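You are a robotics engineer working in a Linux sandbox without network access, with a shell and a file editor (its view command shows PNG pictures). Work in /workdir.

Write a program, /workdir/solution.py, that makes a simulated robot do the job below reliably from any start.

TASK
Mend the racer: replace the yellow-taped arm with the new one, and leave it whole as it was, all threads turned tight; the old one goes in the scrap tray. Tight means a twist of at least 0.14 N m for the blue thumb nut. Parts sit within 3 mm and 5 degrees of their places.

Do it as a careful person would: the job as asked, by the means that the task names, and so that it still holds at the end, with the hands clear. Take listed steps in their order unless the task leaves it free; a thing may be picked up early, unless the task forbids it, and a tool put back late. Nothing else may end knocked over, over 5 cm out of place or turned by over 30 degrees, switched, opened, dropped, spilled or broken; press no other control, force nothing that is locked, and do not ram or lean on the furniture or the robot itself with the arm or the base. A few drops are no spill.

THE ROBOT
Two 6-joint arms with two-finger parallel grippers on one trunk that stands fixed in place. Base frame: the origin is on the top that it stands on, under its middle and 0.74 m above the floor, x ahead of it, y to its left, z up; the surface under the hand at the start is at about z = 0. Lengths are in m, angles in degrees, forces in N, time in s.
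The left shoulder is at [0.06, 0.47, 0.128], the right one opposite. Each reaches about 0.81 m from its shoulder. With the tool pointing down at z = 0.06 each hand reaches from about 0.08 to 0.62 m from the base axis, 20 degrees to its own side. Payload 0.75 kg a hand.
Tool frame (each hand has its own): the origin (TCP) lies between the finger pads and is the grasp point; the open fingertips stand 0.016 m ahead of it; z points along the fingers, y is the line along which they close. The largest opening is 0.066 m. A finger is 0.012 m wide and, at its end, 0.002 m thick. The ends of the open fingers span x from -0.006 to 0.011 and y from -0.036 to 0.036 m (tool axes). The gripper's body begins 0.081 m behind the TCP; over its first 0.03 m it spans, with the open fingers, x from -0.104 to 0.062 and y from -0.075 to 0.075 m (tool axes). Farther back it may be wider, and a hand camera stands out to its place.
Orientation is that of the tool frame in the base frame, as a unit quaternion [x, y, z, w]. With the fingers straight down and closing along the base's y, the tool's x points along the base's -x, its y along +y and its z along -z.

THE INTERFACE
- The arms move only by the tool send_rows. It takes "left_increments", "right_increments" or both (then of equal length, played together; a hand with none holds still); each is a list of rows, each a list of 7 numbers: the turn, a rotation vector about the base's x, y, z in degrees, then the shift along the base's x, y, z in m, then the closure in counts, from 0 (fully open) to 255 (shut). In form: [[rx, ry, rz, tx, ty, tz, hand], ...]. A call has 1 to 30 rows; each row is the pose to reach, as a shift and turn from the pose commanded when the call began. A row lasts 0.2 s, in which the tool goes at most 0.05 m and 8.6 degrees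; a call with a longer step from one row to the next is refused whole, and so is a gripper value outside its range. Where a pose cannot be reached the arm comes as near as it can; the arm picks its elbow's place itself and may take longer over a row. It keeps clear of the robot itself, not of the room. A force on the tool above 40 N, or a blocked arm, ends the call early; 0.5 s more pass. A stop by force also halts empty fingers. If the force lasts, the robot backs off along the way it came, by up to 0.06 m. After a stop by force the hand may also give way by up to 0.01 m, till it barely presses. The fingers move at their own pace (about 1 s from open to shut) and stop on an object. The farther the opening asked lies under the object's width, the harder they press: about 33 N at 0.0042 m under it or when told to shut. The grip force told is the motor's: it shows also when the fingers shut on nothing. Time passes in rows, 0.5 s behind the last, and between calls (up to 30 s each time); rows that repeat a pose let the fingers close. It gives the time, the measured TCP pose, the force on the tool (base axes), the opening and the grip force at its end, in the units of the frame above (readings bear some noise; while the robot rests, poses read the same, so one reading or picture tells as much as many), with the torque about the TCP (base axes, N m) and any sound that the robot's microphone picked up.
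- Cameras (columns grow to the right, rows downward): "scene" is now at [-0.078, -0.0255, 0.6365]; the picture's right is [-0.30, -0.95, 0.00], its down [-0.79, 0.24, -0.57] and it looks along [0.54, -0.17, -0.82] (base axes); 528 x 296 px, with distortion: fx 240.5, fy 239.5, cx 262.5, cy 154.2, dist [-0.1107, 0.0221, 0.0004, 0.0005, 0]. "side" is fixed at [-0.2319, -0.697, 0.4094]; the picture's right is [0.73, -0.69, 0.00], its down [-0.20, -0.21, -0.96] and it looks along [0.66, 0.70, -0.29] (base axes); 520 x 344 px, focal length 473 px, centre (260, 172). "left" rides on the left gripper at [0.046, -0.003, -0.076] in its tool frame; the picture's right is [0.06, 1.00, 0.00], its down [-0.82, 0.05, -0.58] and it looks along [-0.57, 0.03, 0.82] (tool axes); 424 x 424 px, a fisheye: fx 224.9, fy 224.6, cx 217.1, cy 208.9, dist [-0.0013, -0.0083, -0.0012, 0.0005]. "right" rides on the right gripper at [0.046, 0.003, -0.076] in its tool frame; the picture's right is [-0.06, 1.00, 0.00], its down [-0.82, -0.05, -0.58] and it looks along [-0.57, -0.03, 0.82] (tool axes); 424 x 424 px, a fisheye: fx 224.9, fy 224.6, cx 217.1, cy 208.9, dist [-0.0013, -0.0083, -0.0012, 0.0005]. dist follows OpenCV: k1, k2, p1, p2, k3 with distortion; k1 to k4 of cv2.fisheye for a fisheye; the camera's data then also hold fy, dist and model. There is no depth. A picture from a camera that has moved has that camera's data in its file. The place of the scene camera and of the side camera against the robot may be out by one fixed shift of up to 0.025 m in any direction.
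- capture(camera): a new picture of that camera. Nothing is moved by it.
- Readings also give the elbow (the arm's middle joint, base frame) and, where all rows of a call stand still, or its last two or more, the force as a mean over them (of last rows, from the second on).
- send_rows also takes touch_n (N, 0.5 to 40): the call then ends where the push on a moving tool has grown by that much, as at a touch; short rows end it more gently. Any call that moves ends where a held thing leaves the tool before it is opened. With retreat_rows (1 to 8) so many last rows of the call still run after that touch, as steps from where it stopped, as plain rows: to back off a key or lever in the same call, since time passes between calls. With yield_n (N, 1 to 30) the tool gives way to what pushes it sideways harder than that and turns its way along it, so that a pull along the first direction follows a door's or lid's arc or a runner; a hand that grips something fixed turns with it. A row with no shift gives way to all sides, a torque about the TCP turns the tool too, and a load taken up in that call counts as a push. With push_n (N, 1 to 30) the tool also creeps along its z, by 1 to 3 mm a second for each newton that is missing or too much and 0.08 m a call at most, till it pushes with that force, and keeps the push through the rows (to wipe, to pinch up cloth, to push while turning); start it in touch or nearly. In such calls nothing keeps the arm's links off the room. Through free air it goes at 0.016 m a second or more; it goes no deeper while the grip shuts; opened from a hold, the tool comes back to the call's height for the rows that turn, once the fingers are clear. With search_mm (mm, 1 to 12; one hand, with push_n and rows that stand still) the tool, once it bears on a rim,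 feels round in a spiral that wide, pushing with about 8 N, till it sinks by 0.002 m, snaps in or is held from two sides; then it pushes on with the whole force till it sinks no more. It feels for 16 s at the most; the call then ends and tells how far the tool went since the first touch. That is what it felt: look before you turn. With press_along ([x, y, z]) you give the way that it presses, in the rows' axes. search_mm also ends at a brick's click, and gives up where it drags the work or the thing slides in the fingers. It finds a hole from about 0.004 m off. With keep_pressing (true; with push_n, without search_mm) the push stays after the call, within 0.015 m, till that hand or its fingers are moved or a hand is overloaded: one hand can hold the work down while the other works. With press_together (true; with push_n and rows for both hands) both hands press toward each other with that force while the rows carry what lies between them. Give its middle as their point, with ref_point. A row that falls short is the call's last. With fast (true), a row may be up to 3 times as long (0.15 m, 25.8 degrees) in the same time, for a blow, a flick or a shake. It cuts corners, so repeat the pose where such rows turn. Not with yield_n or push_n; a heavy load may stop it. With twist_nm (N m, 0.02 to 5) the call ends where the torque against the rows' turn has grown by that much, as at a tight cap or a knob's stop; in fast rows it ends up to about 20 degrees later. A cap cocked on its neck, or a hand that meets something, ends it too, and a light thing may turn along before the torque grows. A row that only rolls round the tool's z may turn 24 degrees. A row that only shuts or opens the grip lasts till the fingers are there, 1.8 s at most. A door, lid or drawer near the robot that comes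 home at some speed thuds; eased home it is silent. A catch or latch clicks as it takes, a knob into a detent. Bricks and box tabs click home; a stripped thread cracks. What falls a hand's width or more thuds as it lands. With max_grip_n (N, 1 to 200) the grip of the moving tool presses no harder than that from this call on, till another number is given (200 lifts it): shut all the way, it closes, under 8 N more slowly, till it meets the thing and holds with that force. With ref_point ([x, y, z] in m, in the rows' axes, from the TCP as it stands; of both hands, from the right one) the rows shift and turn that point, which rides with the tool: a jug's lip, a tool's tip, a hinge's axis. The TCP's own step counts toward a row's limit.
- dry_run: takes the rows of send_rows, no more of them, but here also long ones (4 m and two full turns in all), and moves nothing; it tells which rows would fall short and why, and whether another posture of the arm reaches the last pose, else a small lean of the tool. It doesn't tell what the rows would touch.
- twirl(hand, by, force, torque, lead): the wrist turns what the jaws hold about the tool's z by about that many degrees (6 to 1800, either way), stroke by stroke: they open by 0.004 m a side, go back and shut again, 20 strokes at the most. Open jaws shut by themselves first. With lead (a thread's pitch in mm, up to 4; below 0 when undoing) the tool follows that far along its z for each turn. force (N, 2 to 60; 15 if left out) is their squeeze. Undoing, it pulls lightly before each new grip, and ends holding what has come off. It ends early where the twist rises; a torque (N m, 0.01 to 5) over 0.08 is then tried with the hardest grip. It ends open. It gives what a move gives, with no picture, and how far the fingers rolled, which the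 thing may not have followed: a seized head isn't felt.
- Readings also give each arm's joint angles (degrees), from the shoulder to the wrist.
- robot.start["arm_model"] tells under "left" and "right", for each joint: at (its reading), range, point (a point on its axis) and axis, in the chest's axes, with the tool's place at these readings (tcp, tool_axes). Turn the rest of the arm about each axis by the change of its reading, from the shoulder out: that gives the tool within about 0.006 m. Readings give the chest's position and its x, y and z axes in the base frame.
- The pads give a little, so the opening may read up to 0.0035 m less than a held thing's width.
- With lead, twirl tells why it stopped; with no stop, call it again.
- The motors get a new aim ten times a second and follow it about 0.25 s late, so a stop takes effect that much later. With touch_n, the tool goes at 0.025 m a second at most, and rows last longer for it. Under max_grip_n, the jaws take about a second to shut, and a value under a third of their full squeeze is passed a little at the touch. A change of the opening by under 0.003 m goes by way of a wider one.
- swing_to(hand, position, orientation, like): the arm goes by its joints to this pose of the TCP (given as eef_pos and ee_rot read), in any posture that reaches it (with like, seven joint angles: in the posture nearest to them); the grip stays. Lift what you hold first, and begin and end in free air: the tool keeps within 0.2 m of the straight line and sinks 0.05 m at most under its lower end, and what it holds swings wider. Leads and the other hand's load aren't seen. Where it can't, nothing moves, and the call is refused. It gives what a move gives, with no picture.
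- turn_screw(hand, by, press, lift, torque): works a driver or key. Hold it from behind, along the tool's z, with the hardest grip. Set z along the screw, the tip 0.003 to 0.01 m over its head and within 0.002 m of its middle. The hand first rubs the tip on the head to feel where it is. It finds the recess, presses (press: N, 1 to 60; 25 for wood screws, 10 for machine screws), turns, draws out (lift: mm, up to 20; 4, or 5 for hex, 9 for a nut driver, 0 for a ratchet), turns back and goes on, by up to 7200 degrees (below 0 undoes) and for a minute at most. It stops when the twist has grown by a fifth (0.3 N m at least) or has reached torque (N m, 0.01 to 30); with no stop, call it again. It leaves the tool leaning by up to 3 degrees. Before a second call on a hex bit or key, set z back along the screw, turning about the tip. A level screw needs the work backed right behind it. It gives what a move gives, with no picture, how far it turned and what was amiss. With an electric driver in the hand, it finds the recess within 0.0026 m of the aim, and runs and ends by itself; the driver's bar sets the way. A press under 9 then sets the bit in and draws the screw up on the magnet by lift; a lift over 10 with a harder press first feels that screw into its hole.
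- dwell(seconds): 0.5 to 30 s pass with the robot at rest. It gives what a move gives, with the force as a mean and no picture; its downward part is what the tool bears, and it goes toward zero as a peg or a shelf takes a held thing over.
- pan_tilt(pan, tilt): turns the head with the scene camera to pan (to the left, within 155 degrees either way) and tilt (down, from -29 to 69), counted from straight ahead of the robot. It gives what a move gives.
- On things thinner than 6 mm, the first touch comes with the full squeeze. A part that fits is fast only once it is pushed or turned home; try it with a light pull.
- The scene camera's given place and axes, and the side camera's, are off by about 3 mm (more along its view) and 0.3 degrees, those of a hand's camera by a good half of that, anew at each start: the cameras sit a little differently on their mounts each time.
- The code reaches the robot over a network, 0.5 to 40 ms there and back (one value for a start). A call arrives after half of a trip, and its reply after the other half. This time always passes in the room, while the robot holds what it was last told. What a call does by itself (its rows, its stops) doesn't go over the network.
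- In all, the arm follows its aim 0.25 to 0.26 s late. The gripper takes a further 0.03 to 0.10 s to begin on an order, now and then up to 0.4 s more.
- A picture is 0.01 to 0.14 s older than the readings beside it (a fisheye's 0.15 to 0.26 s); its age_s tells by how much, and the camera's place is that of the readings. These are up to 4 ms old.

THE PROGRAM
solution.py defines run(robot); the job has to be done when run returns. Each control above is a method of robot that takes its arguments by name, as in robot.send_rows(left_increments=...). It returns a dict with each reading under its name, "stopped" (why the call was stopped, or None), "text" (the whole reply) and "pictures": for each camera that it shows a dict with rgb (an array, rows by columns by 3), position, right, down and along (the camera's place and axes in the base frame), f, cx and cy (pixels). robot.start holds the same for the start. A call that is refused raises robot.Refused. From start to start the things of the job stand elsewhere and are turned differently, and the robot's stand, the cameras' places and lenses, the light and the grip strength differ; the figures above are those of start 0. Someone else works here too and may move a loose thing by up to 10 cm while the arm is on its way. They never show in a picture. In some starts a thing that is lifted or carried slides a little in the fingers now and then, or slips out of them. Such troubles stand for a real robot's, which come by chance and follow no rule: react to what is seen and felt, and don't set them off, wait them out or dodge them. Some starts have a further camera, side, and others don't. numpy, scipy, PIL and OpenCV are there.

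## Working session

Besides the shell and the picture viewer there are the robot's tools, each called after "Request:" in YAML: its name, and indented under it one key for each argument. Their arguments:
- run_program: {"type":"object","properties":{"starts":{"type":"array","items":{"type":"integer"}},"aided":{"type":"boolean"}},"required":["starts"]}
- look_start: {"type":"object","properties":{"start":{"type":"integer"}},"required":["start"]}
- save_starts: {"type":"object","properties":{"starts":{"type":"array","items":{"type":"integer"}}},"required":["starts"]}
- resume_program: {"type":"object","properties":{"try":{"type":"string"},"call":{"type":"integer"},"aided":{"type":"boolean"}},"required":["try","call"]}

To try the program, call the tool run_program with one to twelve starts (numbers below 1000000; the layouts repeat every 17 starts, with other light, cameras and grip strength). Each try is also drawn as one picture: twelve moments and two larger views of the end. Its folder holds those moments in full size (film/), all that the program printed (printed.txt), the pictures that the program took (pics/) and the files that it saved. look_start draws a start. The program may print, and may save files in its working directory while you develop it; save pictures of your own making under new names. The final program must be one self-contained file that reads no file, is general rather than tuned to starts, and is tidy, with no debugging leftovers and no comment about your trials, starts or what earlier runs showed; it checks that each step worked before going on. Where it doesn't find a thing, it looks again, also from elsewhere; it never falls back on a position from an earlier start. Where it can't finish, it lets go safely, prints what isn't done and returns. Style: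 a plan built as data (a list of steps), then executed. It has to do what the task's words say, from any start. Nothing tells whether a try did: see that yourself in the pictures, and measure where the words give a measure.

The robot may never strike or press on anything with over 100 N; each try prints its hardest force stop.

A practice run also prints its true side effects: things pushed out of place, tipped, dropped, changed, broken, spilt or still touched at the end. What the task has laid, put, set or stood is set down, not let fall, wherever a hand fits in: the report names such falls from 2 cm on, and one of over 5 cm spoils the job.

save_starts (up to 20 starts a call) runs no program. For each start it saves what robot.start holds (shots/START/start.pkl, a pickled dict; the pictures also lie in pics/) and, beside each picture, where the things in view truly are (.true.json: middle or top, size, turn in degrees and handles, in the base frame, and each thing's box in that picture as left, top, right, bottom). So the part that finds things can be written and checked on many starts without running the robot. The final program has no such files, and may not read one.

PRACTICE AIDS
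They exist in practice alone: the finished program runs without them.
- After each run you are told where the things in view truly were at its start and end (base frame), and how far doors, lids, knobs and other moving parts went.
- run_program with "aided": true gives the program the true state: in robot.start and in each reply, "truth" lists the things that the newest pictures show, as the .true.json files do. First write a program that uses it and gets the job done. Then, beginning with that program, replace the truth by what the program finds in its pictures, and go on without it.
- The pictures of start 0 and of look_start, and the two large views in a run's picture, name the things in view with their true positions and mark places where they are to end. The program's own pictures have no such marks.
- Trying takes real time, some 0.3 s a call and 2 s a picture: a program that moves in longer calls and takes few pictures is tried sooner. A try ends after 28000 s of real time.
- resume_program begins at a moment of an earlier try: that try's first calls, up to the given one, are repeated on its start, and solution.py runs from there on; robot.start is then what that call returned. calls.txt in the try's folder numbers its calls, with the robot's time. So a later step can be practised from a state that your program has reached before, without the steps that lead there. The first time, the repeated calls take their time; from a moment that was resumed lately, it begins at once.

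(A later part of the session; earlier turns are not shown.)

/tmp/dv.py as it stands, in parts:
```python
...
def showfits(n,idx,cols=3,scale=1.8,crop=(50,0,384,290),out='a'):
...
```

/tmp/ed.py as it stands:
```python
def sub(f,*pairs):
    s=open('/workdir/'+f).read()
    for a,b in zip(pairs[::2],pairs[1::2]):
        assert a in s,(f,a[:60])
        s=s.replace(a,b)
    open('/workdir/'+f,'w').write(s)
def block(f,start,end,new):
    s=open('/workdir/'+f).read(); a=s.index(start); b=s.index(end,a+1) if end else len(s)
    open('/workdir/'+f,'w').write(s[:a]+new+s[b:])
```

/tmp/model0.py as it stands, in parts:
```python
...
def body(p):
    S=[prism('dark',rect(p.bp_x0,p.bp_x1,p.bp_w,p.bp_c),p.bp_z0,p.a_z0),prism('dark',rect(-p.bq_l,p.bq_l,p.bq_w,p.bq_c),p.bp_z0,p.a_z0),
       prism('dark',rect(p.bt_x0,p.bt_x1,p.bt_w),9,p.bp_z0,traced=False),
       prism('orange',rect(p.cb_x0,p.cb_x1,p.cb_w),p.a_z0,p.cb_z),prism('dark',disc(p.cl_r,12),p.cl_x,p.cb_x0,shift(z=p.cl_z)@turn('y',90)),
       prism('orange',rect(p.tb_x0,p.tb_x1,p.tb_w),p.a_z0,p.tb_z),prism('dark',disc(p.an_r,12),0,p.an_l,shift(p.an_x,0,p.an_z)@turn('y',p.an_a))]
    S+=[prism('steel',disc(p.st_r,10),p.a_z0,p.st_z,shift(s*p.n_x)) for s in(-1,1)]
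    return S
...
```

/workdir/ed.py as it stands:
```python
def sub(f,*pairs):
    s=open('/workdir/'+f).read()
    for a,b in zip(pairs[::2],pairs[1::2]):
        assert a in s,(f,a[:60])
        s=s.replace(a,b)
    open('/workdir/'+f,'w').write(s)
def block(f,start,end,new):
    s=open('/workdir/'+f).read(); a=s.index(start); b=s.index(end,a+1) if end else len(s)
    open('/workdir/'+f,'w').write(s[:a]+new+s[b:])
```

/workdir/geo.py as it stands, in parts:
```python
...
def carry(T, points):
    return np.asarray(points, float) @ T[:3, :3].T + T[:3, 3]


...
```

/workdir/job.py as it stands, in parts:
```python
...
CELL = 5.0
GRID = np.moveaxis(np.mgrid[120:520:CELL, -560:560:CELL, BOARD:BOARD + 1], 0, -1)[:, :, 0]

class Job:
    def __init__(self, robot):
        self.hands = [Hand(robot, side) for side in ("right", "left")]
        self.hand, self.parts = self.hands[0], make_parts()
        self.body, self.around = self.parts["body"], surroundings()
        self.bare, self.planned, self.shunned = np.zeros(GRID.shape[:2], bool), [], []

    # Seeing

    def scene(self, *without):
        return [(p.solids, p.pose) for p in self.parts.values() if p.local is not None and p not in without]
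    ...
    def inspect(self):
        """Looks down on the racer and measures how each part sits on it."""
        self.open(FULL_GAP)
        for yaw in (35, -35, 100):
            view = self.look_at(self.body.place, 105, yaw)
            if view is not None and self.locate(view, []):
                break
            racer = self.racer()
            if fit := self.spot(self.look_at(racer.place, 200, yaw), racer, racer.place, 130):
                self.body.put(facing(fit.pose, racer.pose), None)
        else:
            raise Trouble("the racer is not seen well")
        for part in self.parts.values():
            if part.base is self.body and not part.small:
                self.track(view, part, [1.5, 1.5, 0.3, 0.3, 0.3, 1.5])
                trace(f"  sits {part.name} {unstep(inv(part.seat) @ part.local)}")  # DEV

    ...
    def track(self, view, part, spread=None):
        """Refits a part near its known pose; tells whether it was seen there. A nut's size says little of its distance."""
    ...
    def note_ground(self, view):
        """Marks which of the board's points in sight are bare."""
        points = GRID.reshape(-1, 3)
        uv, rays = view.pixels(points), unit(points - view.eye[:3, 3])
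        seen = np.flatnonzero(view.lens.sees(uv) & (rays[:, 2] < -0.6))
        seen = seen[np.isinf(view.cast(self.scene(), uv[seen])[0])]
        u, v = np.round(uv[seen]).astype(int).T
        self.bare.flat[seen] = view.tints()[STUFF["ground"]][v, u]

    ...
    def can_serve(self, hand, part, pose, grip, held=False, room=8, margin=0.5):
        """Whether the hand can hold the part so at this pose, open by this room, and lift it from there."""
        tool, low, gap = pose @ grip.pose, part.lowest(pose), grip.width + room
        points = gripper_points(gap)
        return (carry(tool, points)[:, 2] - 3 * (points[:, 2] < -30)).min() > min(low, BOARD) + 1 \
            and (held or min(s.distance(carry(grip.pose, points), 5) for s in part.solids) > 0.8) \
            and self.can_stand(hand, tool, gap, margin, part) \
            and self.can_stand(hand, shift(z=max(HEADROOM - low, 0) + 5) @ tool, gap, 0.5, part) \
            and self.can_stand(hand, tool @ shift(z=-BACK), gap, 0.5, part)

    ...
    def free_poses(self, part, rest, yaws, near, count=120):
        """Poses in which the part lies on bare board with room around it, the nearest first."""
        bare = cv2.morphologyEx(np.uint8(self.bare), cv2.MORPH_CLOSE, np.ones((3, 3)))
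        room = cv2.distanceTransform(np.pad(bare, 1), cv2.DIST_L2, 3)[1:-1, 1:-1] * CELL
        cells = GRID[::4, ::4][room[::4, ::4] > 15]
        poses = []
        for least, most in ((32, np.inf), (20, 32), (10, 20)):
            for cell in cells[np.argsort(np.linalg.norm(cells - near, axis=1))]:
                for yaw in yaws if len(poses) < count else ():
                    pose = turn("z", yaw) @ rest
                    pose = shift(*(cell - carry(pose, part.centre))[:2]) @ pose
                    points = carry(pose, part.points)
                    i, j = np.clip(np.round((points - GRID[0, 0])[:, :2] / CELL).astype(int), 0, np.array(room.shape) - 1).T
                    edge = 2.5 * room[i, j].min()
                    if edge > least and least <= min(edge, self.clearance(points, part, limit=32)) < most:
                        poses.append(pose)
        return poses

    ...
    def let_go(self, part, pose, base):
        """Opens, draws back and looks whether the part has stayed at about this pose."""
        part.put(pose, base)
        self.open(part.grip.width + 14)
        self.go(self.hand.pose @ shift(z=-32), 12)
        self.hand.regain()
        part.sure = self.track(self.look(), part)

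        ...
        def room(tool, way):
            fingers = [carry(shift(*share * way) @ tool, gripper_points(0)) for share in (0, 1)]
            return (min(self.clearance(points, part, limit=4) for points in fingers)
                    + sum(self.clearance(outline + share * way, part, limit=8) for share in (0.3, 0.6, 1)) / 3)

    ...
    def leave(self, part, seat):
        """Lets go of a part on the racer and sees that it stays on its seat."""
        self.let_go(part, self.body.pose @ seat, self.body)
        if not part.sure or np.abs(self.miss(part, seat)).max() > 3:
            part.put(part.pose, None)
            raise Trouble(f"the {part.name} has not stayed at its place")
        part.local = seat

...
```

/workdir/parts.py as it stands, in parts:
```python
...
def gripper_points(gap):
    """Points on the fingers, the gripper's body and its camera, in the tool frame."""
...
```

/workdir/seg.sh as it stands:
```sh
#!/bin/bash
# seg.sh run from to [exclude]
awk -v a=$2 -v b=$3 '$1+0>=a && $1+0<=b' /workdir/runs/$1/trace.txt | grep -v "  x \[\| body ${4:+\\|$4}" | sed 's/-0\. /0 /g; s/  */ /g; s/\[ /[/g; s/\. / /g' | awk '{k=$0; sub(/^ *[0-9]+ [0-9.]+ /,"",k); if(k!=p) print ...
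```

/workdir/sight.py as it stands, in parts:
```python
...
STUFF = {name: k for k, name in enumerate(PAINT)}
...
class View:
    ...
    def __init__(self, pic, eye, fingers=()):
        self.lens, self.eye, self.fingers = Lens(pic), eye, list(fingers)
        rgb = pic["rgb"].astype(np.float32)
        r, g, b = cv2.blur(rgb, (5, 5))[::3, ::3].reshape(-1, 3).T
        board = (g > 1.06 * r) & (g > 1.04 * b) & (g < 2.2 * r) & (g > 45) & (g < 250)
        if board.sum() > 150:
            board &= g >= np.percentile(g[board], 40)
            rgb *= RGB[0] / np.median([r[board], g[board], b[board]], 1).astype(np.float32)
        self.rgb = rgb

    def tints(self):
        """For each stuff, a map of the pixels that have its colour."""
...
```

```bash
cd /workdir && python3 - <<'E'
from ed import *
sub('sight.py','''        self.rgb = rgb

''','''        self.rgb, self.glare = rgb, pic["rgb"][..., 0] > np.minimum(pic["rgb"][..., 1] + 5.0, 240)

''')
sub('job.py','self.bare.flat[seen] = view.tints()[STUFF["ground"]][v, u]','self.bare.flat[seen] = (view.tints()[STUFF["ground"]] & ~view.glare)[v, u]',
'''                    i, j = np.clip(np.round((points - GRID[0, 0])[:, :2] / CELL).astype(int), 0, np.array(room.shape) - 1).T
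                    edge = 2.5 * room[i, j].min()
''','''                    edge = 2.5 * room[cells_of(points)].min()
''','''

class Job:''','''

def cells_of(points):
    return tuple(np.clip(np.round((points - GRID[0, 0])[:, :2] / CELL).astype(int), 0, np.array(GRID.shape[:2]) - 1).T)


class Job:''',
'''        points = gripper_points(gap)
        return (carry(tool, points)[:, 2] - 3 * (points[:, 2] < -30)).min() > min(low, BOARD) + 1 \\
''','''        points = gripper_points(gap)
        placed = carry(tool, points)
        floor = np.where(self.bare[cells_of(placed)], BOARD, min(low, BOARD)) if low < BOARD - 4 else min(low, BOARD)
        return (placed[:, 2] - floor - 3 * (points[:, 2] < -30)).min() > 1 \\
''')
E
W=150 ./seg.sh 039_start2008 198 320 'body\|beside\|regained\|sits arm\| arm [123]'; W=150 ./seg.sh 039_start2030 255 280 'body\|beside\|regained'
```

```text
 200 381.1 plate 1.00/349 by [0.1 -0.4 0.6] [0.2 -0.2 -0.1] err [-0.5 -0.1 1.1] y90 t0/0
 202 383.8 plate 0.97/400 by [0.1 0.1 -0.1] [0.2 -0.1 0 ] err [-0.5 -0.1 1.1] y90 t0/0
 206 390.9 plate 0.94/379 by [-0.3 0.5 -0.2] [-0.2 0.2 0 ] err [-0.9 0.2 0.6] y-90 t0/0
 210 399.3 plate 0.94/372 by [-0.2 0.2 -5.7] [0.2 0.4 -0.2] err [0 -0.1 1.5] y89 t0/0
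 210 399.3 TROUBLE take off the clamp plate: the plate has slid in the fingers
 211 402.0 take plate right False 29.8 [303 -300 101 1 -1 1.] [282 -300 37 0 -1 1.] t0
 215 408.5 plate 0.94/370 by [0 0 -0.] [0 0 0.] err [-0.3 0.3 1.3] y89 t0/1
 220 417.0 plate 0.97/366 by [-0.5 0.6 1.3] [0.3 0 -0.1] err [0.2 0.3 1.5] y89 t0/0
 221 418.3 === take off the clamp plate
 221 418.3 take old arm right False 27.4 [255 -142 54 46 0 -173.] [409 83 58 38 12 -142.] t0
 226 428.9 old arm 0.85/125 by [0 -0.3 0.3] [-0.2 -0.1 -0.1] err [0.1 0.1 -1.6] y-0 t1/0
 228 431.5 old arm 0.90/143 by [-0.2 0.2 0.2] [0.1 0 0.1] err [0 0.2 -1.4] y0 t0/0
 233 440.1 old arm 0.82/137 by [0.6 0.3 -0.4] [-0.2 -0.2 0 ] err [-0.8 0 -1.3] y0 t1/0
 237 450.2 old arm 0.85/172 by [-0.2 0.1 -0.5] [0.2 0.5 -0.2] err [0 0.4 -2 ] y-0 t1/1
 237 450.2 tray 0.93/157 by [0.3 -1.7 -0.6] [-0.4 -0.1 -0.1] err [-0.1 -0.1 -2.1] y-0 t1/0
 242 458.0 old arm 0.87/150 by [-7 5.9 -1.6] [0.1 -0.3 5.4] err [-0.1 -0.1 -2.7] y-1 t13/13
 243 459.3 === lay the taped arm in the scrap tray
 243 459.3 take new arm right False 27.4 [450 -225 57 -15 15 89.] [262 -149 55 17 15 -98.] t0
 247 468.3 new arm 0.91/159 by [0.3 -1.4 -0.3] [-0.5 -0.1 0 ] err [-0.8 -1.4 -0.1] y-1 t0/0
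 249 470.9 new arm 0.92/199 by [0 -0.2 0.4] [-0.2 -0.1 -0.1] err [-0.3 -1.6 0.1] y-0 t0/0
 253 477.3 new arm 0.94/220 by [-1.9 1.9 -1 ] [0.8 0.3 -1.7] err [0.1 -2.1 0.8] y-0 t1/1
 258 492.4 new arm 0.86/165 by [0 -1.1 -0.4] [-1.1 0.3 -0.2] err [-0.5 -0.5 -0.1] y-0 t1/0
 258 492.4 miss [[-1.7, -0.9, 17.2], [-1.7, -0.9, 17.4]] f [0.0, -0.7, -0.8]
 260 494.9 new arm 0.83/165 by [-0.1 -0.1 -0.1] [-0.2 0 0.1] err [-0.9 -0.3 0.6] y-0 t1/1
 260 494.9 miss [[0.1, -0.8, 7.3], [0.0, -0.8, 7.4]] f [0.8, 0.6, -1.3]
 262 497.1 new arm 0.84/166 by [0 0 -0.] [-0.1 0 0 ] err [-0.6 -0.2 0.5] y-0 t0/1
 262 497.1 miss [[0.3, 0.3, 8.3], [0.3, 0.4, 8.3]] f [0.8, 0.8, -0.7]
 264 499.6 new arm 0.74/151 by [0.5 0.1 0.9] [0.7 -0.2 -0.3] err [-0.5 -0.4 0.1] y-0 t1/1
 264 499.6 hold 0.76/152 by [0.5 0.2 1 ] [0.7 -0.2 -0.3] err [-0.5 -0.3 0.2] y-0 t1/1
 264 499.6 miss [[-0.6, -0.9, 0.3], [-0.7, -0.8, 0.4]] f [-0.5, 1.2, -1.5]
 266 504.4 new arm 0.77/153 by [0 -0.8 -1.2] [-0.7 0.4 -0.2] err [-0.4 -0.8 0.2] y-0 t1/0
 266 504.4 miss [[0.1, -0.3, 0.5], [0.1, -0.3, 0.6]] f [0.2, -0.5, 2.9]
 269 507.8 new arm 0.46/74 by [0.3 -0.5 0.5] [-0.6 -0.4 0 ] err [-0.4 -0.5 0 ] y-0 t1/0
 269 507.8 TROUBLE put in the new arm: the new arm has not stayed at its place
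 273 517.9 spot new arm 4 0.59/50 by [0 0 0.] [0 0 0.] err [-1.4 -1.1 15.3] y-0 t10/0
 275 532.7 spot new arm 0
 278 543.7 spot new arm 6 0.74/108 by [0 0 0.] [0 0 0.] err [0.3 -0.6 -0.6] y0 t1/0
 278 543.7 confirm [[((0.74), 103)]]
 281 554.1 confirm [[((0.74), 103), ((0.88), 126)], [((0.74), 107), ((0.9), 129)]]
 281 554.1 take new arm right False 27.4 [258 -142 58 13 1 -159.] [257 -143 56 14 2 -159.] t0
 285 569.3 new arm 0.72/111 by [-0.3 -0.1 -0.9] [1.4 -0.9 0.1] err [-0.4 -0.6 -2.4] y-0 t1/0
 287 571.9 new arm 0.75/146 by [1.2 0 -0.2] [-0.3 0 -0.1] err [-0.5 -0.6 -2.3] y-0 t0/0
 292 580.2 new arm 0.76/154 by [0.8 -0.7 0.5] [0 -0.3 -1.1] err [-0.4 -0.3 -1.7] y-0 t0/0
 294 582.3 new arm 0.76/155 by [0 0 -0.] [0 -0.1 0 ] err [-0.8 -0.7 -1.1] y-0 t0/1
 294 582.3 miss [[-0.2, 0.6, 16.8], [-0.3, 0.6, 16.8]] f [1.2, 0.8, -1.0]
 296 584.9 new arm 0.74/152 by [0 0 0.] [0.1 0 -0.1] err [0.1 -0.9 -1.5] y-0 t0/1
 296 584.9 hold 0.73/153 by [0 0 0.1] [0.1 0 0 ] err [0.1 -0.9 -1.5] y-0 t0/1
 296 584.9 miss [[0.6, 0.5, 9.3], [0.5, 0.5, 9.3]] f [0.8, 0.2, -0.5]
 298 589.6 new arm 0.73/147 by [0 0 0.] [0 0 -0.] err [-0.3 -0.2 -1.5] y-0 t0/1
 298 589.6 hold 0.73/150 by [0 0 -0.] [0 0.1 0 ] err [-0.3 -0.2 -1.4] y-0 t0/1
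 298 589.6 miss [[0.2, 1.1, 9.5], [0.2, 1.2, 9.5]] f [0.2, 0.5, -1.4]
 300 594.8 new arm 0.66/137 by [1.3 -0.1 1.9] [0.3 -1.2 -0.2] err [-0.6 0.2 -1.6] y-0 t1/1
 300 594.8 hold 0.66/142 by [1.4 -0.1 2 ] [0.4 -1.3 -0.3] err [-0.6 0.2 -1.7] y-1 t1/1
 300 594.8 miss [[0.1, -0.7, 1.3], [0.1, -0.6, 1.3]] f [-0.3, -0.1, -0.8]
 302 598.9 new arm 0.63/133 by [0.5 -0.1 0.6] [0.1 -0.4 -0.2] err [0 -0.4 -2 ] y-0 t1/0
 302 598.9 hold 0.63/134 by [0.5 -0.1 0.6] [0.2 -0.4 -0.2] err [0 -0.4 -2 ] y-0 t1/0
 302 598.9 miss [[-0.3, -0.1, 0.0], [-0.4, -0.0, -0.1]] f [-0.9, -0.5, -0.2]
 305 605.1 new arm 0.74/133 by [0 0.4 0.4] [0.6 -0.2 0 ] err [0.2 -0.2 -2.2] y-0 t0/0
 305 605.1 miss [[-0.1, 0.1, 0.2], [-0.1, 0.1, 0.1]] f [0.5, -0.5, -0.3]
 310 614.5 new arm 0.78/83 by [-0.1 0.2 0 ] [0 0 -0.] err [0.2 0.1 -1.4] y-0 t0/0
 310 614.5 sits new arm [-0.13 -0.22 0.03 0.03 0 -0.01]
 311 616.1 === put in the new arm
 314 619.1 take plate right False 29.8 [277 -300 32 0 1 -179.] [331 -68 55 0 0 -179.] t0
 319 628.9 plate 0.99/366 by [-0.8 0.3 -0.1] [0.4 -0.3 0.1] err [-0.3 0 1.4] y89 t1/0
 259 501.7 new arm 0.93/169 by [0.6 -0.2 0.4] [-0.2 -1 -0.4] err [-1.7 -0.4 0.2] y0 t14/13
 261 504.3 new arm 0.95/207 by [-0.2 -0.4 -0.3] [-0.4 0.3 0.1] err [-1.7 -0.4 -0.5] y0 t13/13
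 265 510.8 new arm 0.98/216 by [0 0.4 0 ] [-0.2 -0.1 0.1] err [-1.7 -0.3 -1 ] y0 t13/13
 270 524.9 new arm 0.90/164 by [4.2 -5.6 -2.7] [-0.8 1.3 -4 ] err [-0.1 -0.5 -0.3] y-0 t1/1
 270 524.9 TROUBLE put in the new arm: the new arm has slid in the fingers
 271 527.7 take new arm right False 27.4 [234 -95 100 27 5 -157.] [234 -92 55 29 6 -153.] t0
 273 529.9 new arm 0.84/149 by [0 -0.2 -0.1] [0 0.3 -0.2] err [-0.4 -0.6 -0.4] y-0 t0/0
 273 529.9 miss [[0.2, -0.1, 15.5], [0.2, -0.1, 15.6]] f [0.9, 0.8, -0.7]
 275 532.2 new arm 0.83/147 by [0.1 -0.1 0 ] [0 0 -0.1] err [-0.5 -0.1 -1 ] y1 t0/0
 275 532.2 miss [[0.3, 0.3, 7.4], [0.2, 0.4, 7.5]] f [0.1, -0.2, -1.3]
 277 534.6 new arm 0.84/155 by [0 0 -0.] [-0.1 0 0.1] err [-0.5 -0.1 -0.5] y-0 t1/1
 277 534.6 miss [[-0.0, -0.6, 0.0], [-0.0, -0.6, 0.3]] f [-0.5, 0.4, -0.3]
 279 536.8 new arm 0.83/154 by [0 -0.1 -0.1] [-0.1 0 0 ] err [0.3 -0.5 -0.4] y0 t0/1
 279 536.8 miss [[0.0, 0.3, 0.7], [0.0, 0.3, 0.6]] f [-0.9, -2.0, 0.4]
```

```bash
cd /workdir && sed -n 30,60p dv.py; python3 - <<'E'
from ed import *
sub('job.py','''                self.track(view, part, [1.5, 1.5, 0.3, 0.3, 0.3, 1.5])
''','''                part.sure |= self.track(view, part, [1.5, 1.5, 0.3, 0.3, 0.3, 1.5])
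''','''        self.let_go(part, self.body.pose @ seat, self.body)
        if not part.sure or np''','''        self.let_go(part, self.body.pose @ seat, self.body)
        if not part.sure and not part.small:
            self.inspect()
        if not part.sure or np''')
E
```

```text
    im=im[int(crop[1]*scale):int(crop[3]*scale),int(crop[0]*scale):int(crop[2]*scale)].copy()
    cv2.putText(im,name,(4,16),0,0.55,(255,0,255),1)
    return im
def showfits(n,idx,cols=3,scale=1.8,crop=(50,0,384,290),out='a'):
    d=run(n) if isinstance(n,int) else sorted(glob.glob(f'/workdir/runs/*{n}'))[-1]
    S=[e for e in read(d+'/log.pkl') if e['kind']=='shot']; F=read(d+'/fits.pkl'); ims=[]
    for i in idx:
        if isinstance(i,str): i=[k for k,s in enumerate(S) if int(s['tag'][1:])>=int(i)][0]
        i%=len(S); f=[x for x in F if x['idx']==i]
        ims.append(draw(S[i]['pic']['rgb'],f[-3:],scale,crop if S[i]['cam']!='scene' else (0,0,528,296),f"{i} {S[i]['tag']} "+' '.join(f"{x['share']:.2f}/{x['count']:.0f}" for x in f[-3:])))
    mont(ims,f'/workdir/v/{out}.png',cols,1)
```

```bash
cd /workdir && python3 -c "
import dv; dv.showfits('039_start2008',['266','269'],2,2.4,(60,20,380,300))"
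```

```text
(no output)
```

View /workdir/v/a.png

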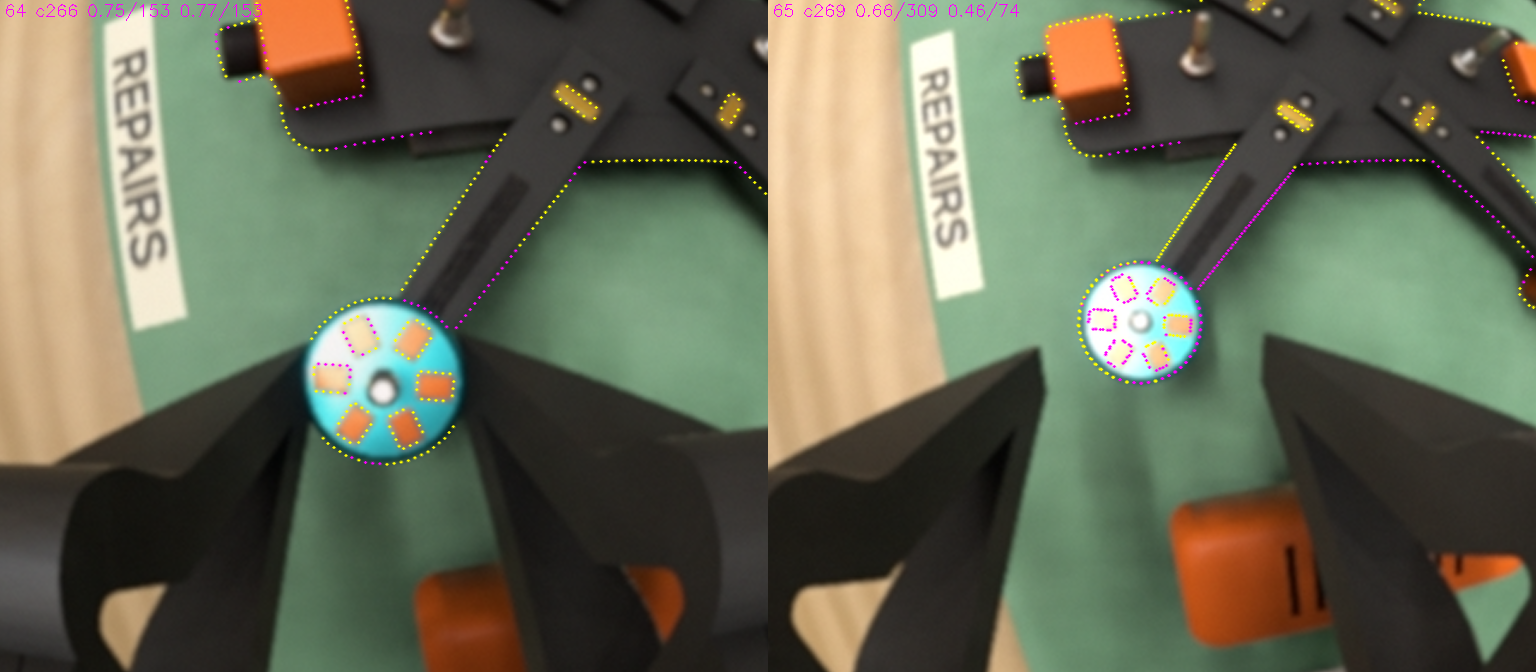

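```bash
cd /workdir && wc -l geo.py sight.py parts.py hand.py job.py main.py build.py && cat build.py && cat head.txt && cat main.py
```

```text
  180 geo.py
  222 sight.py
  202 parts.py
  207 hand.py
  886 job.py
   57 main.py
   11 build.py
 1765 total
"""build.py [dev]: writes solution.py"""
import sys,re
dev='dev' in sys.argv
if dev:
    open('/workdir/solution.py','w').write("import sys; sys.path.insert(0,'/workdir')\nfrom main import run\nimport devh,sight\ndevh.patch(sight.View)\n"); sys.exit()
out=[open('/workdir/head.txt').read().rstrip('\n')+'\n\n']
for m in ('geo','sight','parts','hand','job','main'):
    L=[l for l in open(f'/workdir/{m}.py').read().split('\n') if not l.rstrip().endswith('# DEV') and not re.match(r'from (geo|sight|parts|hand|job) import',l)]
    out.append('\n'.join(L).strip('\n')+'\n\n\n')
s=re.sub(r'\n{4,}','\n\n\n',''.join(out)).rstrip('\n')+'\n'
open('/workdir/solution.py','w').write(s)
"""Mends the racer."""
from job import *

PLAN = [
    ("find the racer and its taped arm", Job.find_racer, "body"),
    ("find the scrap tray", Job.seek, "tray"),
    ("find the new arm", Job.seek, "new arm"),
    ("take off the canopy", Job.park, "canopy"),
    ("take off the front nut", Job.unscrew, "front nut"),
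    ("take off the rear nut", Job.unscrew, "rear nut"),
    ("take off the clamp plate", Job.park, "plate"),
    ("lay the taped arm in the scrap tray", Job.scrap, "old arm"),
    ("put in the new arm", Job.mount, "new arm"),
    *[(f"see that {arm} sits on its pins", Job.mount, arm) for arm in ("arm 1", "arm 2", "arm 3")],
    ("put on the clamp plate", Job.mount, "plate"),
    ("set the front nut on its stud", Job.start_nut, "front nut"),
    ("run the front nut on loosely", Job.run_on, "front nut"),
    ("set the rear nut on its stud", Job.start_nut, "rear nut"),
    ("run the rear nut on loosely", Job.run_on, "rear nut"),
    ("see that the clamp plate lies flat", Job.check_seat, "plate"),
    *[(f"set the {arm} straight", Job.straighten, arm) for arm in ("new arm", "arm 1", "arm 2", "arm 3")],
    ("run the rear nut down", Job.run_down, "rear nut"),
    ("run the front nut down", Job.run_down, "front nut"),
    ("turn the front nut tight", Job.tighten, "front nut"),
    ("turn the rear nut tight", Job.tighten, "rear nut"),
    ("see that the clamp plate still sits right", Job.check_seat, "plate"),
    ("put on the canopy", Job.snap_on, "canopy"),
    ("take the hand away", Job.withdraw, "body"),
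]
TRIES = 6


def carry_out(robot, job, words, action, name):
    """Does one step, and tries it again after a trouble. Tells whether it was done."""
    for _ in range(TRIES):
        try:
            action(job, job.parts[name])
            return True
        except (Trouble, robot.Refused) as trouble:
            reason = str(trouble)
            trace(f"TROUBLE {words}: {trouble}")  # DEV
        with contextlib.suppress(Trouble, robot.Refused):
            job.recover()
    print(f"Could not {words}: {reason}.")
    return False


@devh.guard  # DEV
def run(robot):
    job = Job(robot)
    devh.JOB[0] = job  # DEV
    for number, entry in enumerate(PLAN):
        if not carry_out(robot, job, *entry):
            carry_out(robot, job, *PLAN[-1])
            print("Not done:", "; ".join(words for words, _, _ in PLAN[number:-1]))
            return
        devh.checkpoint(job, entry[0], number + 1)  # DEV
    print("The racer is mended.")
```

```bash
cd /workdir && cat geo.py sight.py
```

```text
import contextlib
import copy
import functools
import itertools

import cv2
import numpy as np
from scipy.optimize import least_squares
from scipy.spatial.transform import Rotation


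def turn(axis, degrees):
    T = np.eye(4)
    T[:3, :3] = Rotation.from_euler(axis, degrees, degrees=True).as_matrix()
    return T


def shift(x=0.0, y=0.0, z=0.0):
    T = np.eye(4)
    T[:3, 3] = x, y, z
    return T


def inv(T):
    out = np.eye(4)
    out[:3, :3] = T[:3, :3].T
    out[:3, 3] = -T[:3, :3].T @ T[:3, 3]
    return out


def carry(T, points):
    return np.asarray(points, float) @ T[:3, :3].T + T[:3, 3]


def step(v):
    """The pose with shift v[:3] and rotation vector v[3:] (degrees)."""
    T = shift(*v[:3])
    T[:3, :3] = Rotation.from_rotvec(v[3:], degrees=True).as_matrix()
    return T


def unstep(T):
    return np.r_[T[:3, 3], Rotation.from_matrix(T[:3, :3]).as_rotvec(degrees=True)]


def unit(v):
    return v / (np.linalg.norm(v, axis=-1, keepdims=True) + 1e-12)


def apart(a, b, size=20.0):
    """How far two poses differ, for a thing of this size."""
    return np.linalg.norm((a - b) * [size, size, size, 1], axis=(-2, -1))


def tilt(pose):
    """The angle between the pose's z and the vertical."""
    return np.degrees(np.arccos(np.clip(pose[..., 2, 2], -1, 1)))


def heading(pose):
    return np.degrees(np.arctan2(pose[1, 0], pose[0, 0]))


def level(pose):
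    """The pose at the same place and heading, upright and at height 0."""
    return shift(*pose[:2, 3]) @ turn("z", heading(pose))


def righted(pose, point, share=1.0):
    """The pose, turned about a point by this share of the way to upright."""
    axis = unit(np.cross(pose[:3, 2], (0, 0, 1)))
    return shift(*point) @ step(np.r_[0, 0, 0, share * tilt(pose) * axis]) @ shift(*-point) @ pose


def facing(pose, like):
    """The pose, turned end for end if its x points against that of the other one."""
    return pose @ turn("z", 180 * (pose[:3, 0] @ like[:3, 0] < 0))


class Lens:
    """Maps between pixels and directions in a camera's own frame."""

    def __init__(self, pic):
        self.f = np.array([pic["f"], pic.get("fy", pic["f"])], float)
        self.c = np.array([pic["cx"], pic["cy"]], float)
        self.size = np.array(pic["rgb"].shape[1::-1])
        self.fisheye = pic.get("model") == "fisheye"
        k = np.r_[pic.get("dist", []), np.zeros(5)]
        self.angle = a = np.linspace(0, 1.5 if self.fisheye else 1.1, 2000)
        if self.fisheye:
            self.radius = a * (1 + k[0] * a**2 + k[1] * a**4 + k[2] * a**6 + k[3] * a**8)
        else:
            r = np.tan(a)
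            self.radius = np.maximum.accumulate(r * (1 + k[0] * r**2 + k[1] * r**4 + k[4] * r**6))

    def pixels(self, p):
        rho = np.hypot(p[..., 0], p[..., 1]) + 1e-12
        r = np.interp(np.arctan2(rho, p[..., 2]), self.angle, self.radius, right=9.0)
        return p[..., :2] * (r / rho)[..., None] * self.f + self.c

    def rays(self, uv):
        d = (np.asarray(uv, float) - self.c) / self.f
        r = np.hypot(d[..., 0], d[..., 1]) + 1e-12
        a = np.interp(r, self.radius, self.angle)
        return np.concatenate([d * (np.sin(a) / r)[..., None], np.cos(a)[..., None]], -1)

    def sees(self, uv, margin=3):
        ok = np.all((uv > margin) & (uv < self.size - 1 - margin), -1)
        if self.fisheye:
            ok &= np.linalg.norm(uv - self.c, axis=-1) < 238 - margin
        return ok


def disc(radius, n=24):
    a = (np.arange(n) + 0.5) * 2 * np.pi / n
    return radius / np.cos(np.pi / n / 1.3) * np.c_[np.cos(a), np.sin(a)]


def rect(x0, x1, width, corner=0.0):
    """Outline from x0 to x1, centred in y, with rounded corners."""
    a = np.radians(np.linspace(0, 90, 5) if corner else [0.0])
    w = width / 2 - corner
    centres = [(x1 - corner, w), (x0 + corner, w), (x0 + corner, -w), (x1 - corner, -w)]
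    return np.vstack([c + corner * np.c_[np.cos(a + k * np.pi / 2), np.sin(a + k * np.pi / 2)]
                      for k, c in enumerate(np.array(centres))])


class Solid:
    """A convex body through outlines stacked along z; rings are (z, outline)."""

    def __init__(self, stuff, rings, at=np.eye(4), traced=True):
        self.stuff, self.traced = stuff, traced
        v = carry(at, np.array([np.c_[o, np.full(len(o), z)] for z, o in rings]))
        m, n = v.shape[:2]
        nxt = np.roll(v, -1, 1)
        side = unit(np.cross(nxt[1:] - v[:-1], v[1:] - nxt[:-1]))
        up = np.tile(at[:3, 2], (1, n, 1))
        bands = np.concatenate([-up, side, up])
        self.normals = np.vstack([side.reshape(-1, 3), -at[:3, 2], at[:3, 2]])
        self.offsets = (v.reshape(-1, 3) @ self.normals.T).max(0)
        self.corners = v.reshape(-1, 3)
        self.centre = (self.corners.max(0) + self.corners.min(0)) / 2
        self.radius = np.linalg.norm(self.corners - self.centre, axis=1).max()
        rims = np.stack([v, nxt, bands[:-1], bands[1:]], 2).reshape(-1, 4, 3)
        seams = np.stack([v[:-1], v[1:], side, np.roll(side, 1, 1)], 2).reshape(-1, 4, 3)
        self.edges = np.vstack([rims, seams])

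    def moved(self, T):
        other = copy.copy(self)
        other.normals, other.centre, other.corners = self.normals @ T[:3, :3].T, carry(T, self.centre), carry(T, self.corners)
        other.offsets = self.offsets + other.normals @ T[:3, 3]
        other.edges = self.edges @ T[:3, :3].T + np.outer([1, 1, 0, 0], T[:3, 3])
        return other

    def distance(self, points, limit):
        """The least distance of the points from the body, limit at the most."""
        near = points[np.linalg.norm(points - self.centre, axis=1) < self.radius + limit]
        return (near @ self.normals.T - self.offsets).max(1).min(initial=limit)

    def frame(self, spacing=3.0):
        """Points along the body's edges."""
        return np.vstack([np.linspace(a, b, int(np.linalg.norm(b - a) / spacing) + 1, endpoint=False)
                          for a, b in self.edges[:, :2]])

    def hit(self, eye, rays):
        """Distance along each ray to the body, inf where it misses."""
        out = np.full(len(rays), np.inf)
        c = self.centre - eye
        near = np.flatnonzero(c @ c - np.maximum(rays @ c, 0) ** 2 < self.radius**2)
        if len(near):
            slope = rays[near] @ self.normals.T
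            t = (self.offsets - self.normals @ eye) / np.where(slope == 0, 1e-12, slope)
            enter = np.where(slope < 0, t, 0).max(1)
            leave = np.where(slope >= 0, t, np.inf).min(1)
            out[near] = np.where((enter < leave) & (enter > 0), enter, np.inf)
        return out


def prism(stuff, outline, z0, z1, at=np.eye(4), traced=True):
    return Solid(stuff, [(z0, outline), (z1, outline)], at, traced)
from geo import *

PAINT = {
    "ground": (115, 160, 120), "dark": (50, 48, 47), "orange": (215, 110, 45), "teal": (25, 130, 130),
    "copper": (175, 100, 55), "steel": (170, 165, 160), "yellow": (200, 165, 55), "silver": (200, 198, 195),
    "blue": (45, 85, 175), "rib": (100, 100, 105), "red": (190, 50, 45),
    "wood": (190, 160, 110), "knurl": (35, 70, 105), "mixed": (0, 0, 0),
}
TINT = {
    "ground": (90, 155, 0.14, 0.5, 66, 999), "dark": (0, 360, 0, 0.5, 0, 100), "orange": (11, 34, 0.52, 1, 50, 999),
    "teal": (156, 200, 0.3, 1, 30, 999), "copper": (10, 45, 0.2, 1, 50, 999), "yellow": (38, 60, 0.55, 1, 70, 999),
    "silver": (0, 360, 0, 0.23, 70, 999), "blue": (203, 245, 0.45, 1, 30, 999), "rib": (0, 360, 0, 0.25, 0, 170),
    "red": (-15, 12, 0.5, 1, 50, 999), "wood": (28, 65, 0.2, 0.58, 70, 999), "knurl": (180, 245, 0.3, 1, 10, 999),
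}
STUFF = {name: k for k, name in enumerate(PAINT)}
RGB = np.array(list(PAINT.values()), np.float32)
WIDE = ((16, 7), (10, 4), (6, 2), (4, 1), (3, 0.7))
NEAR = WIDE[1:]
BLOOM = 0.5


def blueness(rgb):
    """High on the nuts, whether they glare or lie in shade."""
    return (rgb[..., 2] - rgb[..., 0]) / (rgb[..., 2] + rgb[..., 0] + 20)


def cast(scene, eye, rays):
    """For each ray: the distance to the first solid, its running number and its stuff."""
    depth, who, stuff = np.full(len(rays), np.inf), np.full(len(rays), -1), np.zeros(len(rays), int)
    k = 0
    for solids, pose in scene:
        start, local = carry(inv(pose), eye), rays @ pose[:3, :3]
        for solid in solids:
            t = solid.hit(start, local)
            first = t < depth
            depth[first], who[first], stuff[first] = t[first], k, STUFF[solid.stuff]
            k += 1
    return depth, who, stuff


def seen_from_above(solids, pose, count=100):
    """Evenly spread points of the solids' upper side, and their stuff."""
    corners = carry(pose, np.vstack([s.corners for s in solids]))
    grid = np.mgrid[0:1:61j, 0:1:61j, 0:1].reshape(3, -1).T * np.ptp(corners, axis=0) + corners.min(0)
    eye = corners.mean(0) + [0, 0, 3000]
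    rays = unit(grid - eye)
    depth, _, stuff = cast([(solids, pose)], eye, rays)
    chosen = np.random.default_rng(0).permutation(np.flatnonzero(np.isfinite(depth) & (stuff != STUFF["mixed"])))[:count]
    return eye + rays[chosen] * depth[chosen, None], stuff[chosen]


class Fit:
    """A part's pose as found in a picture, with the share and the number of outline points that agree."""

    def __init__(self, pose, share=0.0, count=0.0):
        self.pose, self.share, self.count, self.score, self.merit = pose, share, count, 0.0, 0.0
        self.weight = share**2 * np.sqrt(count)


class View:
    """A picture, the pose of its camera and the fingers in front of it. A scene is a list of (solids, pose)."""

    def __init__(self, pic, eye, fingers=()):
        self.lens, self.eye, self.fingers = Lens(pic), eye, list(fingers)
        rgb = pic["rgb"].astype(np.float32)
        r, g, b = cv2.blur(rgb, (5, 5))[::3, ::3].reshape(-1, 3).T
        board = (g > 1.06 * r) & (g > 1.04 * b) & (g < 2.2 * r) & (g > 45) & (g < 250)
        if board.sum() > 150:
            board &= g >= np.percentile(g[board], 40)
            rgb *= RGB[0] / np.median([r[board], g[board], b[board]], 1).astype(np.float32)
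        self.rgb, self.glare = rgb, pic["rgb"][..., 0] > np.minimum(pic["rgb"][..., 1] + 5.0, 240)

    def tints(self):
        """For each stuff, a map of the pixels that have its colour."""
        h, s, v = cv2.split(cv2.cvtColor(np.maximum(cv2.GaussianBlur(self.rgb, (0, 0), 0.7), 1), cv2.COLOR_RGB2HSV))
        maps = np.zeros((len(PAINT), *h.shape), bool)
        for name, (h0, h1, s0, s1, v0, v1) in TINT.items():
            maps[STUFF[name]] = ((h - h0) % 360 <= h1 - h0) & (s >= s0) & (s <= s1) & (v >= v0) & (v <= v1)
        maps[STUFF["dark"]] &= ~maps[STUFF["ground"]]
        return maps

    def pixels(self, points):
        return self.lens.pixels(carry(inv(self.eye), points))

    def rays(self, uv):
        return self.lens.rays(uv) @ self.eye[:3, :3].T

    def on_level(self, uv, z):
        """Where the rays of these pixels meet the level z."""
        rays = self.rays(uv)
        return self.eye[:3, 3] + rays * ((z - self.eye[2, 3]) / np.minimum(rays[..., 2:], -1e-3))

    def cast(self, scene, uv):
        return cast(scene + self.fingers, self.eye[:3, 3], self.rays(uv))

    def shows(self, point, scene):
        """Whether nothing of the scene hides this point."""
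        return self.cast(scene, self.pixels([point]))[0][0] > np.linalg.norm(point - self.eye[:3, 3]) - 5

    def expected(self, scene):
        """The stuff that the scene puts at each pixel."""
        height, width = self.rgb.shape[:2]
        v, u = np.mgrid[1.5:height:4, 1.5:width:4]
        stuff = self.cast(scene, np.c_[u.ravel(), v.ravel()])[2].reshape(u.shape).astype(np.uint8)
        return cv2.resize(stuff, (width, height), interpolation=cv2.INTER_NEAREST)

    def guesses(self, solids, key, rests, others, allowed, count=4):
        """The resting poses in which the solids' colours agree best with the picture, with their scores."""
        tints, known = self.tints(), self.expected(others)
        bare = tints[STUFF["ground"]] | tints[STUFF["wood"]]
        taken = np.array([cv2.dilate(np.uint8(known == k), np.ones((5, 5))) > 0 for k in range(len(PAINT))])
        size = int(85 * self.lens.f[0] / self.eye[2, 3])
        filled = cv2.morphologyEx(np.uint8(~bare & ~tints[STUFF["red"]] & (known == 0)), cv2.MORPH_CLOSE, np.ones((5, 5)))
        large = cv2.morphologyEx(filled, cv2.MORPH_OPEN, cv2.getStructuringElement(cv2.MORPH_ELLIPSE, (size, size)))
        blind = taken[STUFF["mixed"]] | (cv2.dilate(large, np.ones((9, 9))) > 0)
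        merit = np.where(tints, ~taken, np.where(bare, -1, 0.5 * (known == 0)))
        merit = np.array([cv2.blur(np.float32(m * ~blind), (3, 3)) for m in merit])
        seeds = cv2.blur(np.float32(tints[STUFF[key]] & ~taken[STUFF[key]] & ~blind), (13, 13)) > 0.02
        seeds = np.argwhere(seeds)[:, ::-1]
        found = []
        for rest in rests:
            points, stuff = seen_from_above(solids, rest)
            anchor = np.average(points, 0, (stuff == STUFF[key]) + 1e-6)
            places = np.unique(np.round(self.on_level(seeds, anchor[2]) / 4) * [4, 4, 0], axis=0)
            places = places[allowed(places)]
            places = places[::len(places) // 1000 + 1]
            for yaw in range(0, 360 * bool(len(places)), 10):
                spin = turn("z", yaw) @ shift(-anchor[0], -anchor[1])
                uv = self.pixels(places[:, None] + carry(spin, points))
                u, v = np.moveaxis(np.clip(np.round(uv).astype(int), 0, self.lens.size - 1), -1, 0)
                scores = (merit[stuff, v, u] * self.lens.sees(uv)).mean(1)
                spread = uv - uv.mean(1, keepdims=True)
                weights = scores * abs(np.linalg.det(spread.transpose(0, 2, 1) @ spread)) ** 0.25
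                found += [(weights[k], scores[k], shift(*places[k]) @ spin @ rest) for k in np.argsort(-weights)[:3]]
        corners, best = np.vstack([s.corners[::6] for s in solids]), []
        for _, score, pose in sorted(found, key=lambda f: -f[0]):
            if score > 0.15 and len(best) < count and all(
                    np.linalg.norm(carry(pose, corners) - carry(other, corners), axis=1).mean() > 12 for _, other in best):
                best.append((score, pose))
        return best

    def outline(self, solids, pose, others, spacing=3.0):
        """Visible points of the solids' outlines: place on the part, pixel, normal, stuff inside and outside."""
        edges = np.vstack([s.edges for s in solids])
        owner = np.concatenate([np.full(len(s.edges), k if s.traced else -9) for k, s in enumerate(solids)])
        sight = edges[:, 0] - carry(inv(pose), self.eye[:3, 3])
        rim = np.flatnonzero(((sight * edges[:, 2]).sum(1) * (sight * edges[:, 3]).sum(1) < 0) & (owner >= 0))
        ends = self.pixels(carry(pose, edges[rim, :2]))
        length = np.minimum(np.linalg.norm(ends[:, 0] - ends[:, 1], axis=1), 300) / spacing
        run = np.r_[0, np.cumsum(length)]
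        marks = np.arange(0.5, run[-1])
        j = np.searchsorted(run, marks) - 1
        e, part = rim[j], (marks - run[j]) / length[j]
        way = edges[e, 1] - edges[e, 0]
        points = edges[e, 0] + part[:, None] * way
        uv = self.pixels(carry(pose, points))
        along = unit(self.pixels(carry(pose, points + 0.05 * unit(way))) - uv)
        normal = along[:, ::-1] * [1, -1]
        outward = self.pixels(carry(pose, points + 0.05 * unit(edges[e, 2] + edges[e, 3]))) - uv
        normal *= np.sign((normal * outward).sum(1))[:, None]
        probes = [(-1.2, 0), (-1, 1.2), (-1, -1.2), (1.2, 0), (1.2, 1.2), (1.2, -1.2), (2.5, 0)]
        depth, who, stuff = (a.reshape(len(probes), -1) for a in self.cast(
            [(solids, pose)] + others, np.vstack([uv + a * normal + b * along for a, b in probes])))
        ok = self.lens.sees(uv, 5) & (who[0] == owner[e]) & (depth[3] > depth[0] - 3)
        ok &= (stuff[:3] == stuff[0]).all(0) & (stuff[3:] == stuff[3]).all(0) & (stuff[3] != STUFF["mixed"])
        ok &= np.linalg.norm(RGB[stuff[0]] - RGB[stuff[3]], axis=1) > 45
        self.dev = e[ok], part[ok]  # DEV
        return points[ok], uv[ok], normal[ok], stuff[0][ok], stuff[3][ok]

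    def edges_near(self, uv, normal, inner, outer, reach):
        """Offsets and weights of the fitting colour steps along each normal."""
        s = np.arange(-reach - 2.5, reach + 2.6, 0.5)
        profile = 0
        for side in (-0.8, 0, 0.8):
            q = (uv[:, None] + s[:, None] * normal[:, None] + side * normal[:, None, ::-1] * [-1, 1]).astype(np.float32)
            profile = profile + cv2.remap(self.rgb, q[..., 0], q[..., 1], cv2.INTER_CUBIC, None, cv2.BORDER_REPLICATE) / 3
        jump, inside, outside, s = profile[:, 2:-6] - profile[:, 6:-2], profile[:, :-8], profile[:, 8:], s[4:-4]
        size = np.linalg.norm(jump, axis=2) + 1e-6
        paint, ground = RGB[inner][:, None], RGB[outer][:, None]
        shade = np.clip((inside * paint).sum(2, keepdims=True) / (paint**2).sum(2, keepdims=True), 0.4, 1)
        wanted = shade * paint - np.where((outer == 0)[:, None, None], outside, np.maximum(shade, 0.7) * ground)
        agree = np.maximum((jump * unit(wanted)).sum(2) / size, 0)
        hues = np.linalg.norm(unit(paint) - unit(ground), axis=2)
        unlike = np.where(hues > 0.3, np.minimum(np.linalg.norm(unit(paint) - unit(outside), axis=2) / (0.4 * hues + 1e-6), 1), 1)
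        strength = np.minimum(size / (0.3 * np.linalg.norm(paint - ground, axis=2)), 1) * (agree * unlike) ** 2
        face, wall = (inner == STUFF["blue"])[:, None], (inner == STUFF["knurl"])[:, None]
        bluer = np.clip((blueness(inside) - blueness(outside)) / 0.2, 0, 1) ** 2
        crease = face * (outer == STUFF["knurl"])[:, None] * (blueness(inside) > 0.15) + wall * (blueness(outside) < 0.12)
        strength = np.where(face | wall, np.minimum(size / 20, 1) * np.maximum(bluer, 0.45 * crease), strength)
        left, mid, right = size[:, :-2], size[:, 1:-1], size[:, 2:]
        peak = (mid >= left) & (mid > right) & (mid > 10)
        a, b = inside.mean(2)[:, 1:-1] + 1, outside.mean(2)[:, 1:-1] + 1
        offset = s[1:-1] + peak * 0.25 * (left - right) / np.where(peak, left - 2 * mid + right, 1)
        return offset - BLOOM * (a - b) / (abs(a) + abs(b)), peak * strength[:, 1:-1]

    def fit(self, solids, pose, others, spread, axes=np.eye(3), stages=NEAR, prior=None):
        """Moves the solids till their outlines lie on the picture's edges.

        spread says how far the pose may be from the prior: three shifts and three turns along the given axes.
        """
        frame = shift(*carry(pose, np.mean([s.centre for s in solids], 0)))
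        frame[:3, :3] = axes
        held = inv(frame) @ (pose if prior is None else prior)
        x, firm = unstep(inv(frame) @ pose @ inv(held)), 1 / np.square(spread)
        for reach, sigma in stages:
            points, uv, normal, inner, outer = self.outline(solids, pose, others)
            if len(points) < 8:
                return Fit(pose)
            offset, weight = self.edges_near(uv, normal, inner, outer, reach)
            for _ in range(4):
                now, *moved = [((self.pixels(carry(frame @ step(x + d) @ held, points)) - uv) * normal).sum(1)
                               for d in np.r_[np.zeros((1, 6)), 0.01 * np.eye(6)]]
                slope = (np.array(moved) - now).T / 0.01
                votes = weight * np.exp(-0.5 * ((offset - now[:, None]) / sigma) ** 2)
                best = np.arange(len(votes)), votes.argmax(1)
                w = votes[best] / (2 * sigma**2)
                x += np.linalg.solve(slope.T @ (slope * w[:, None]) + np.diag(firm),
                                     slope.T @ (w * (offset[best] - now)) - firm * x)
            pose = frame @ step(x) @ held
        good = np.minimum(votes[best] / 0.4, 1)
        self.last = dict(uv=uv + now[:, None] * normal, sc=votes[best], res=offset[best] - now, X=points, n=normal, a=inner, b=outer, e=self.dev[0], fr=self.dev[1], H=slope.T @ (slope * w[:, None]) + np.diag(firm))  # DEV
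        return Fit(pose, good.mean(), good.sum())
```

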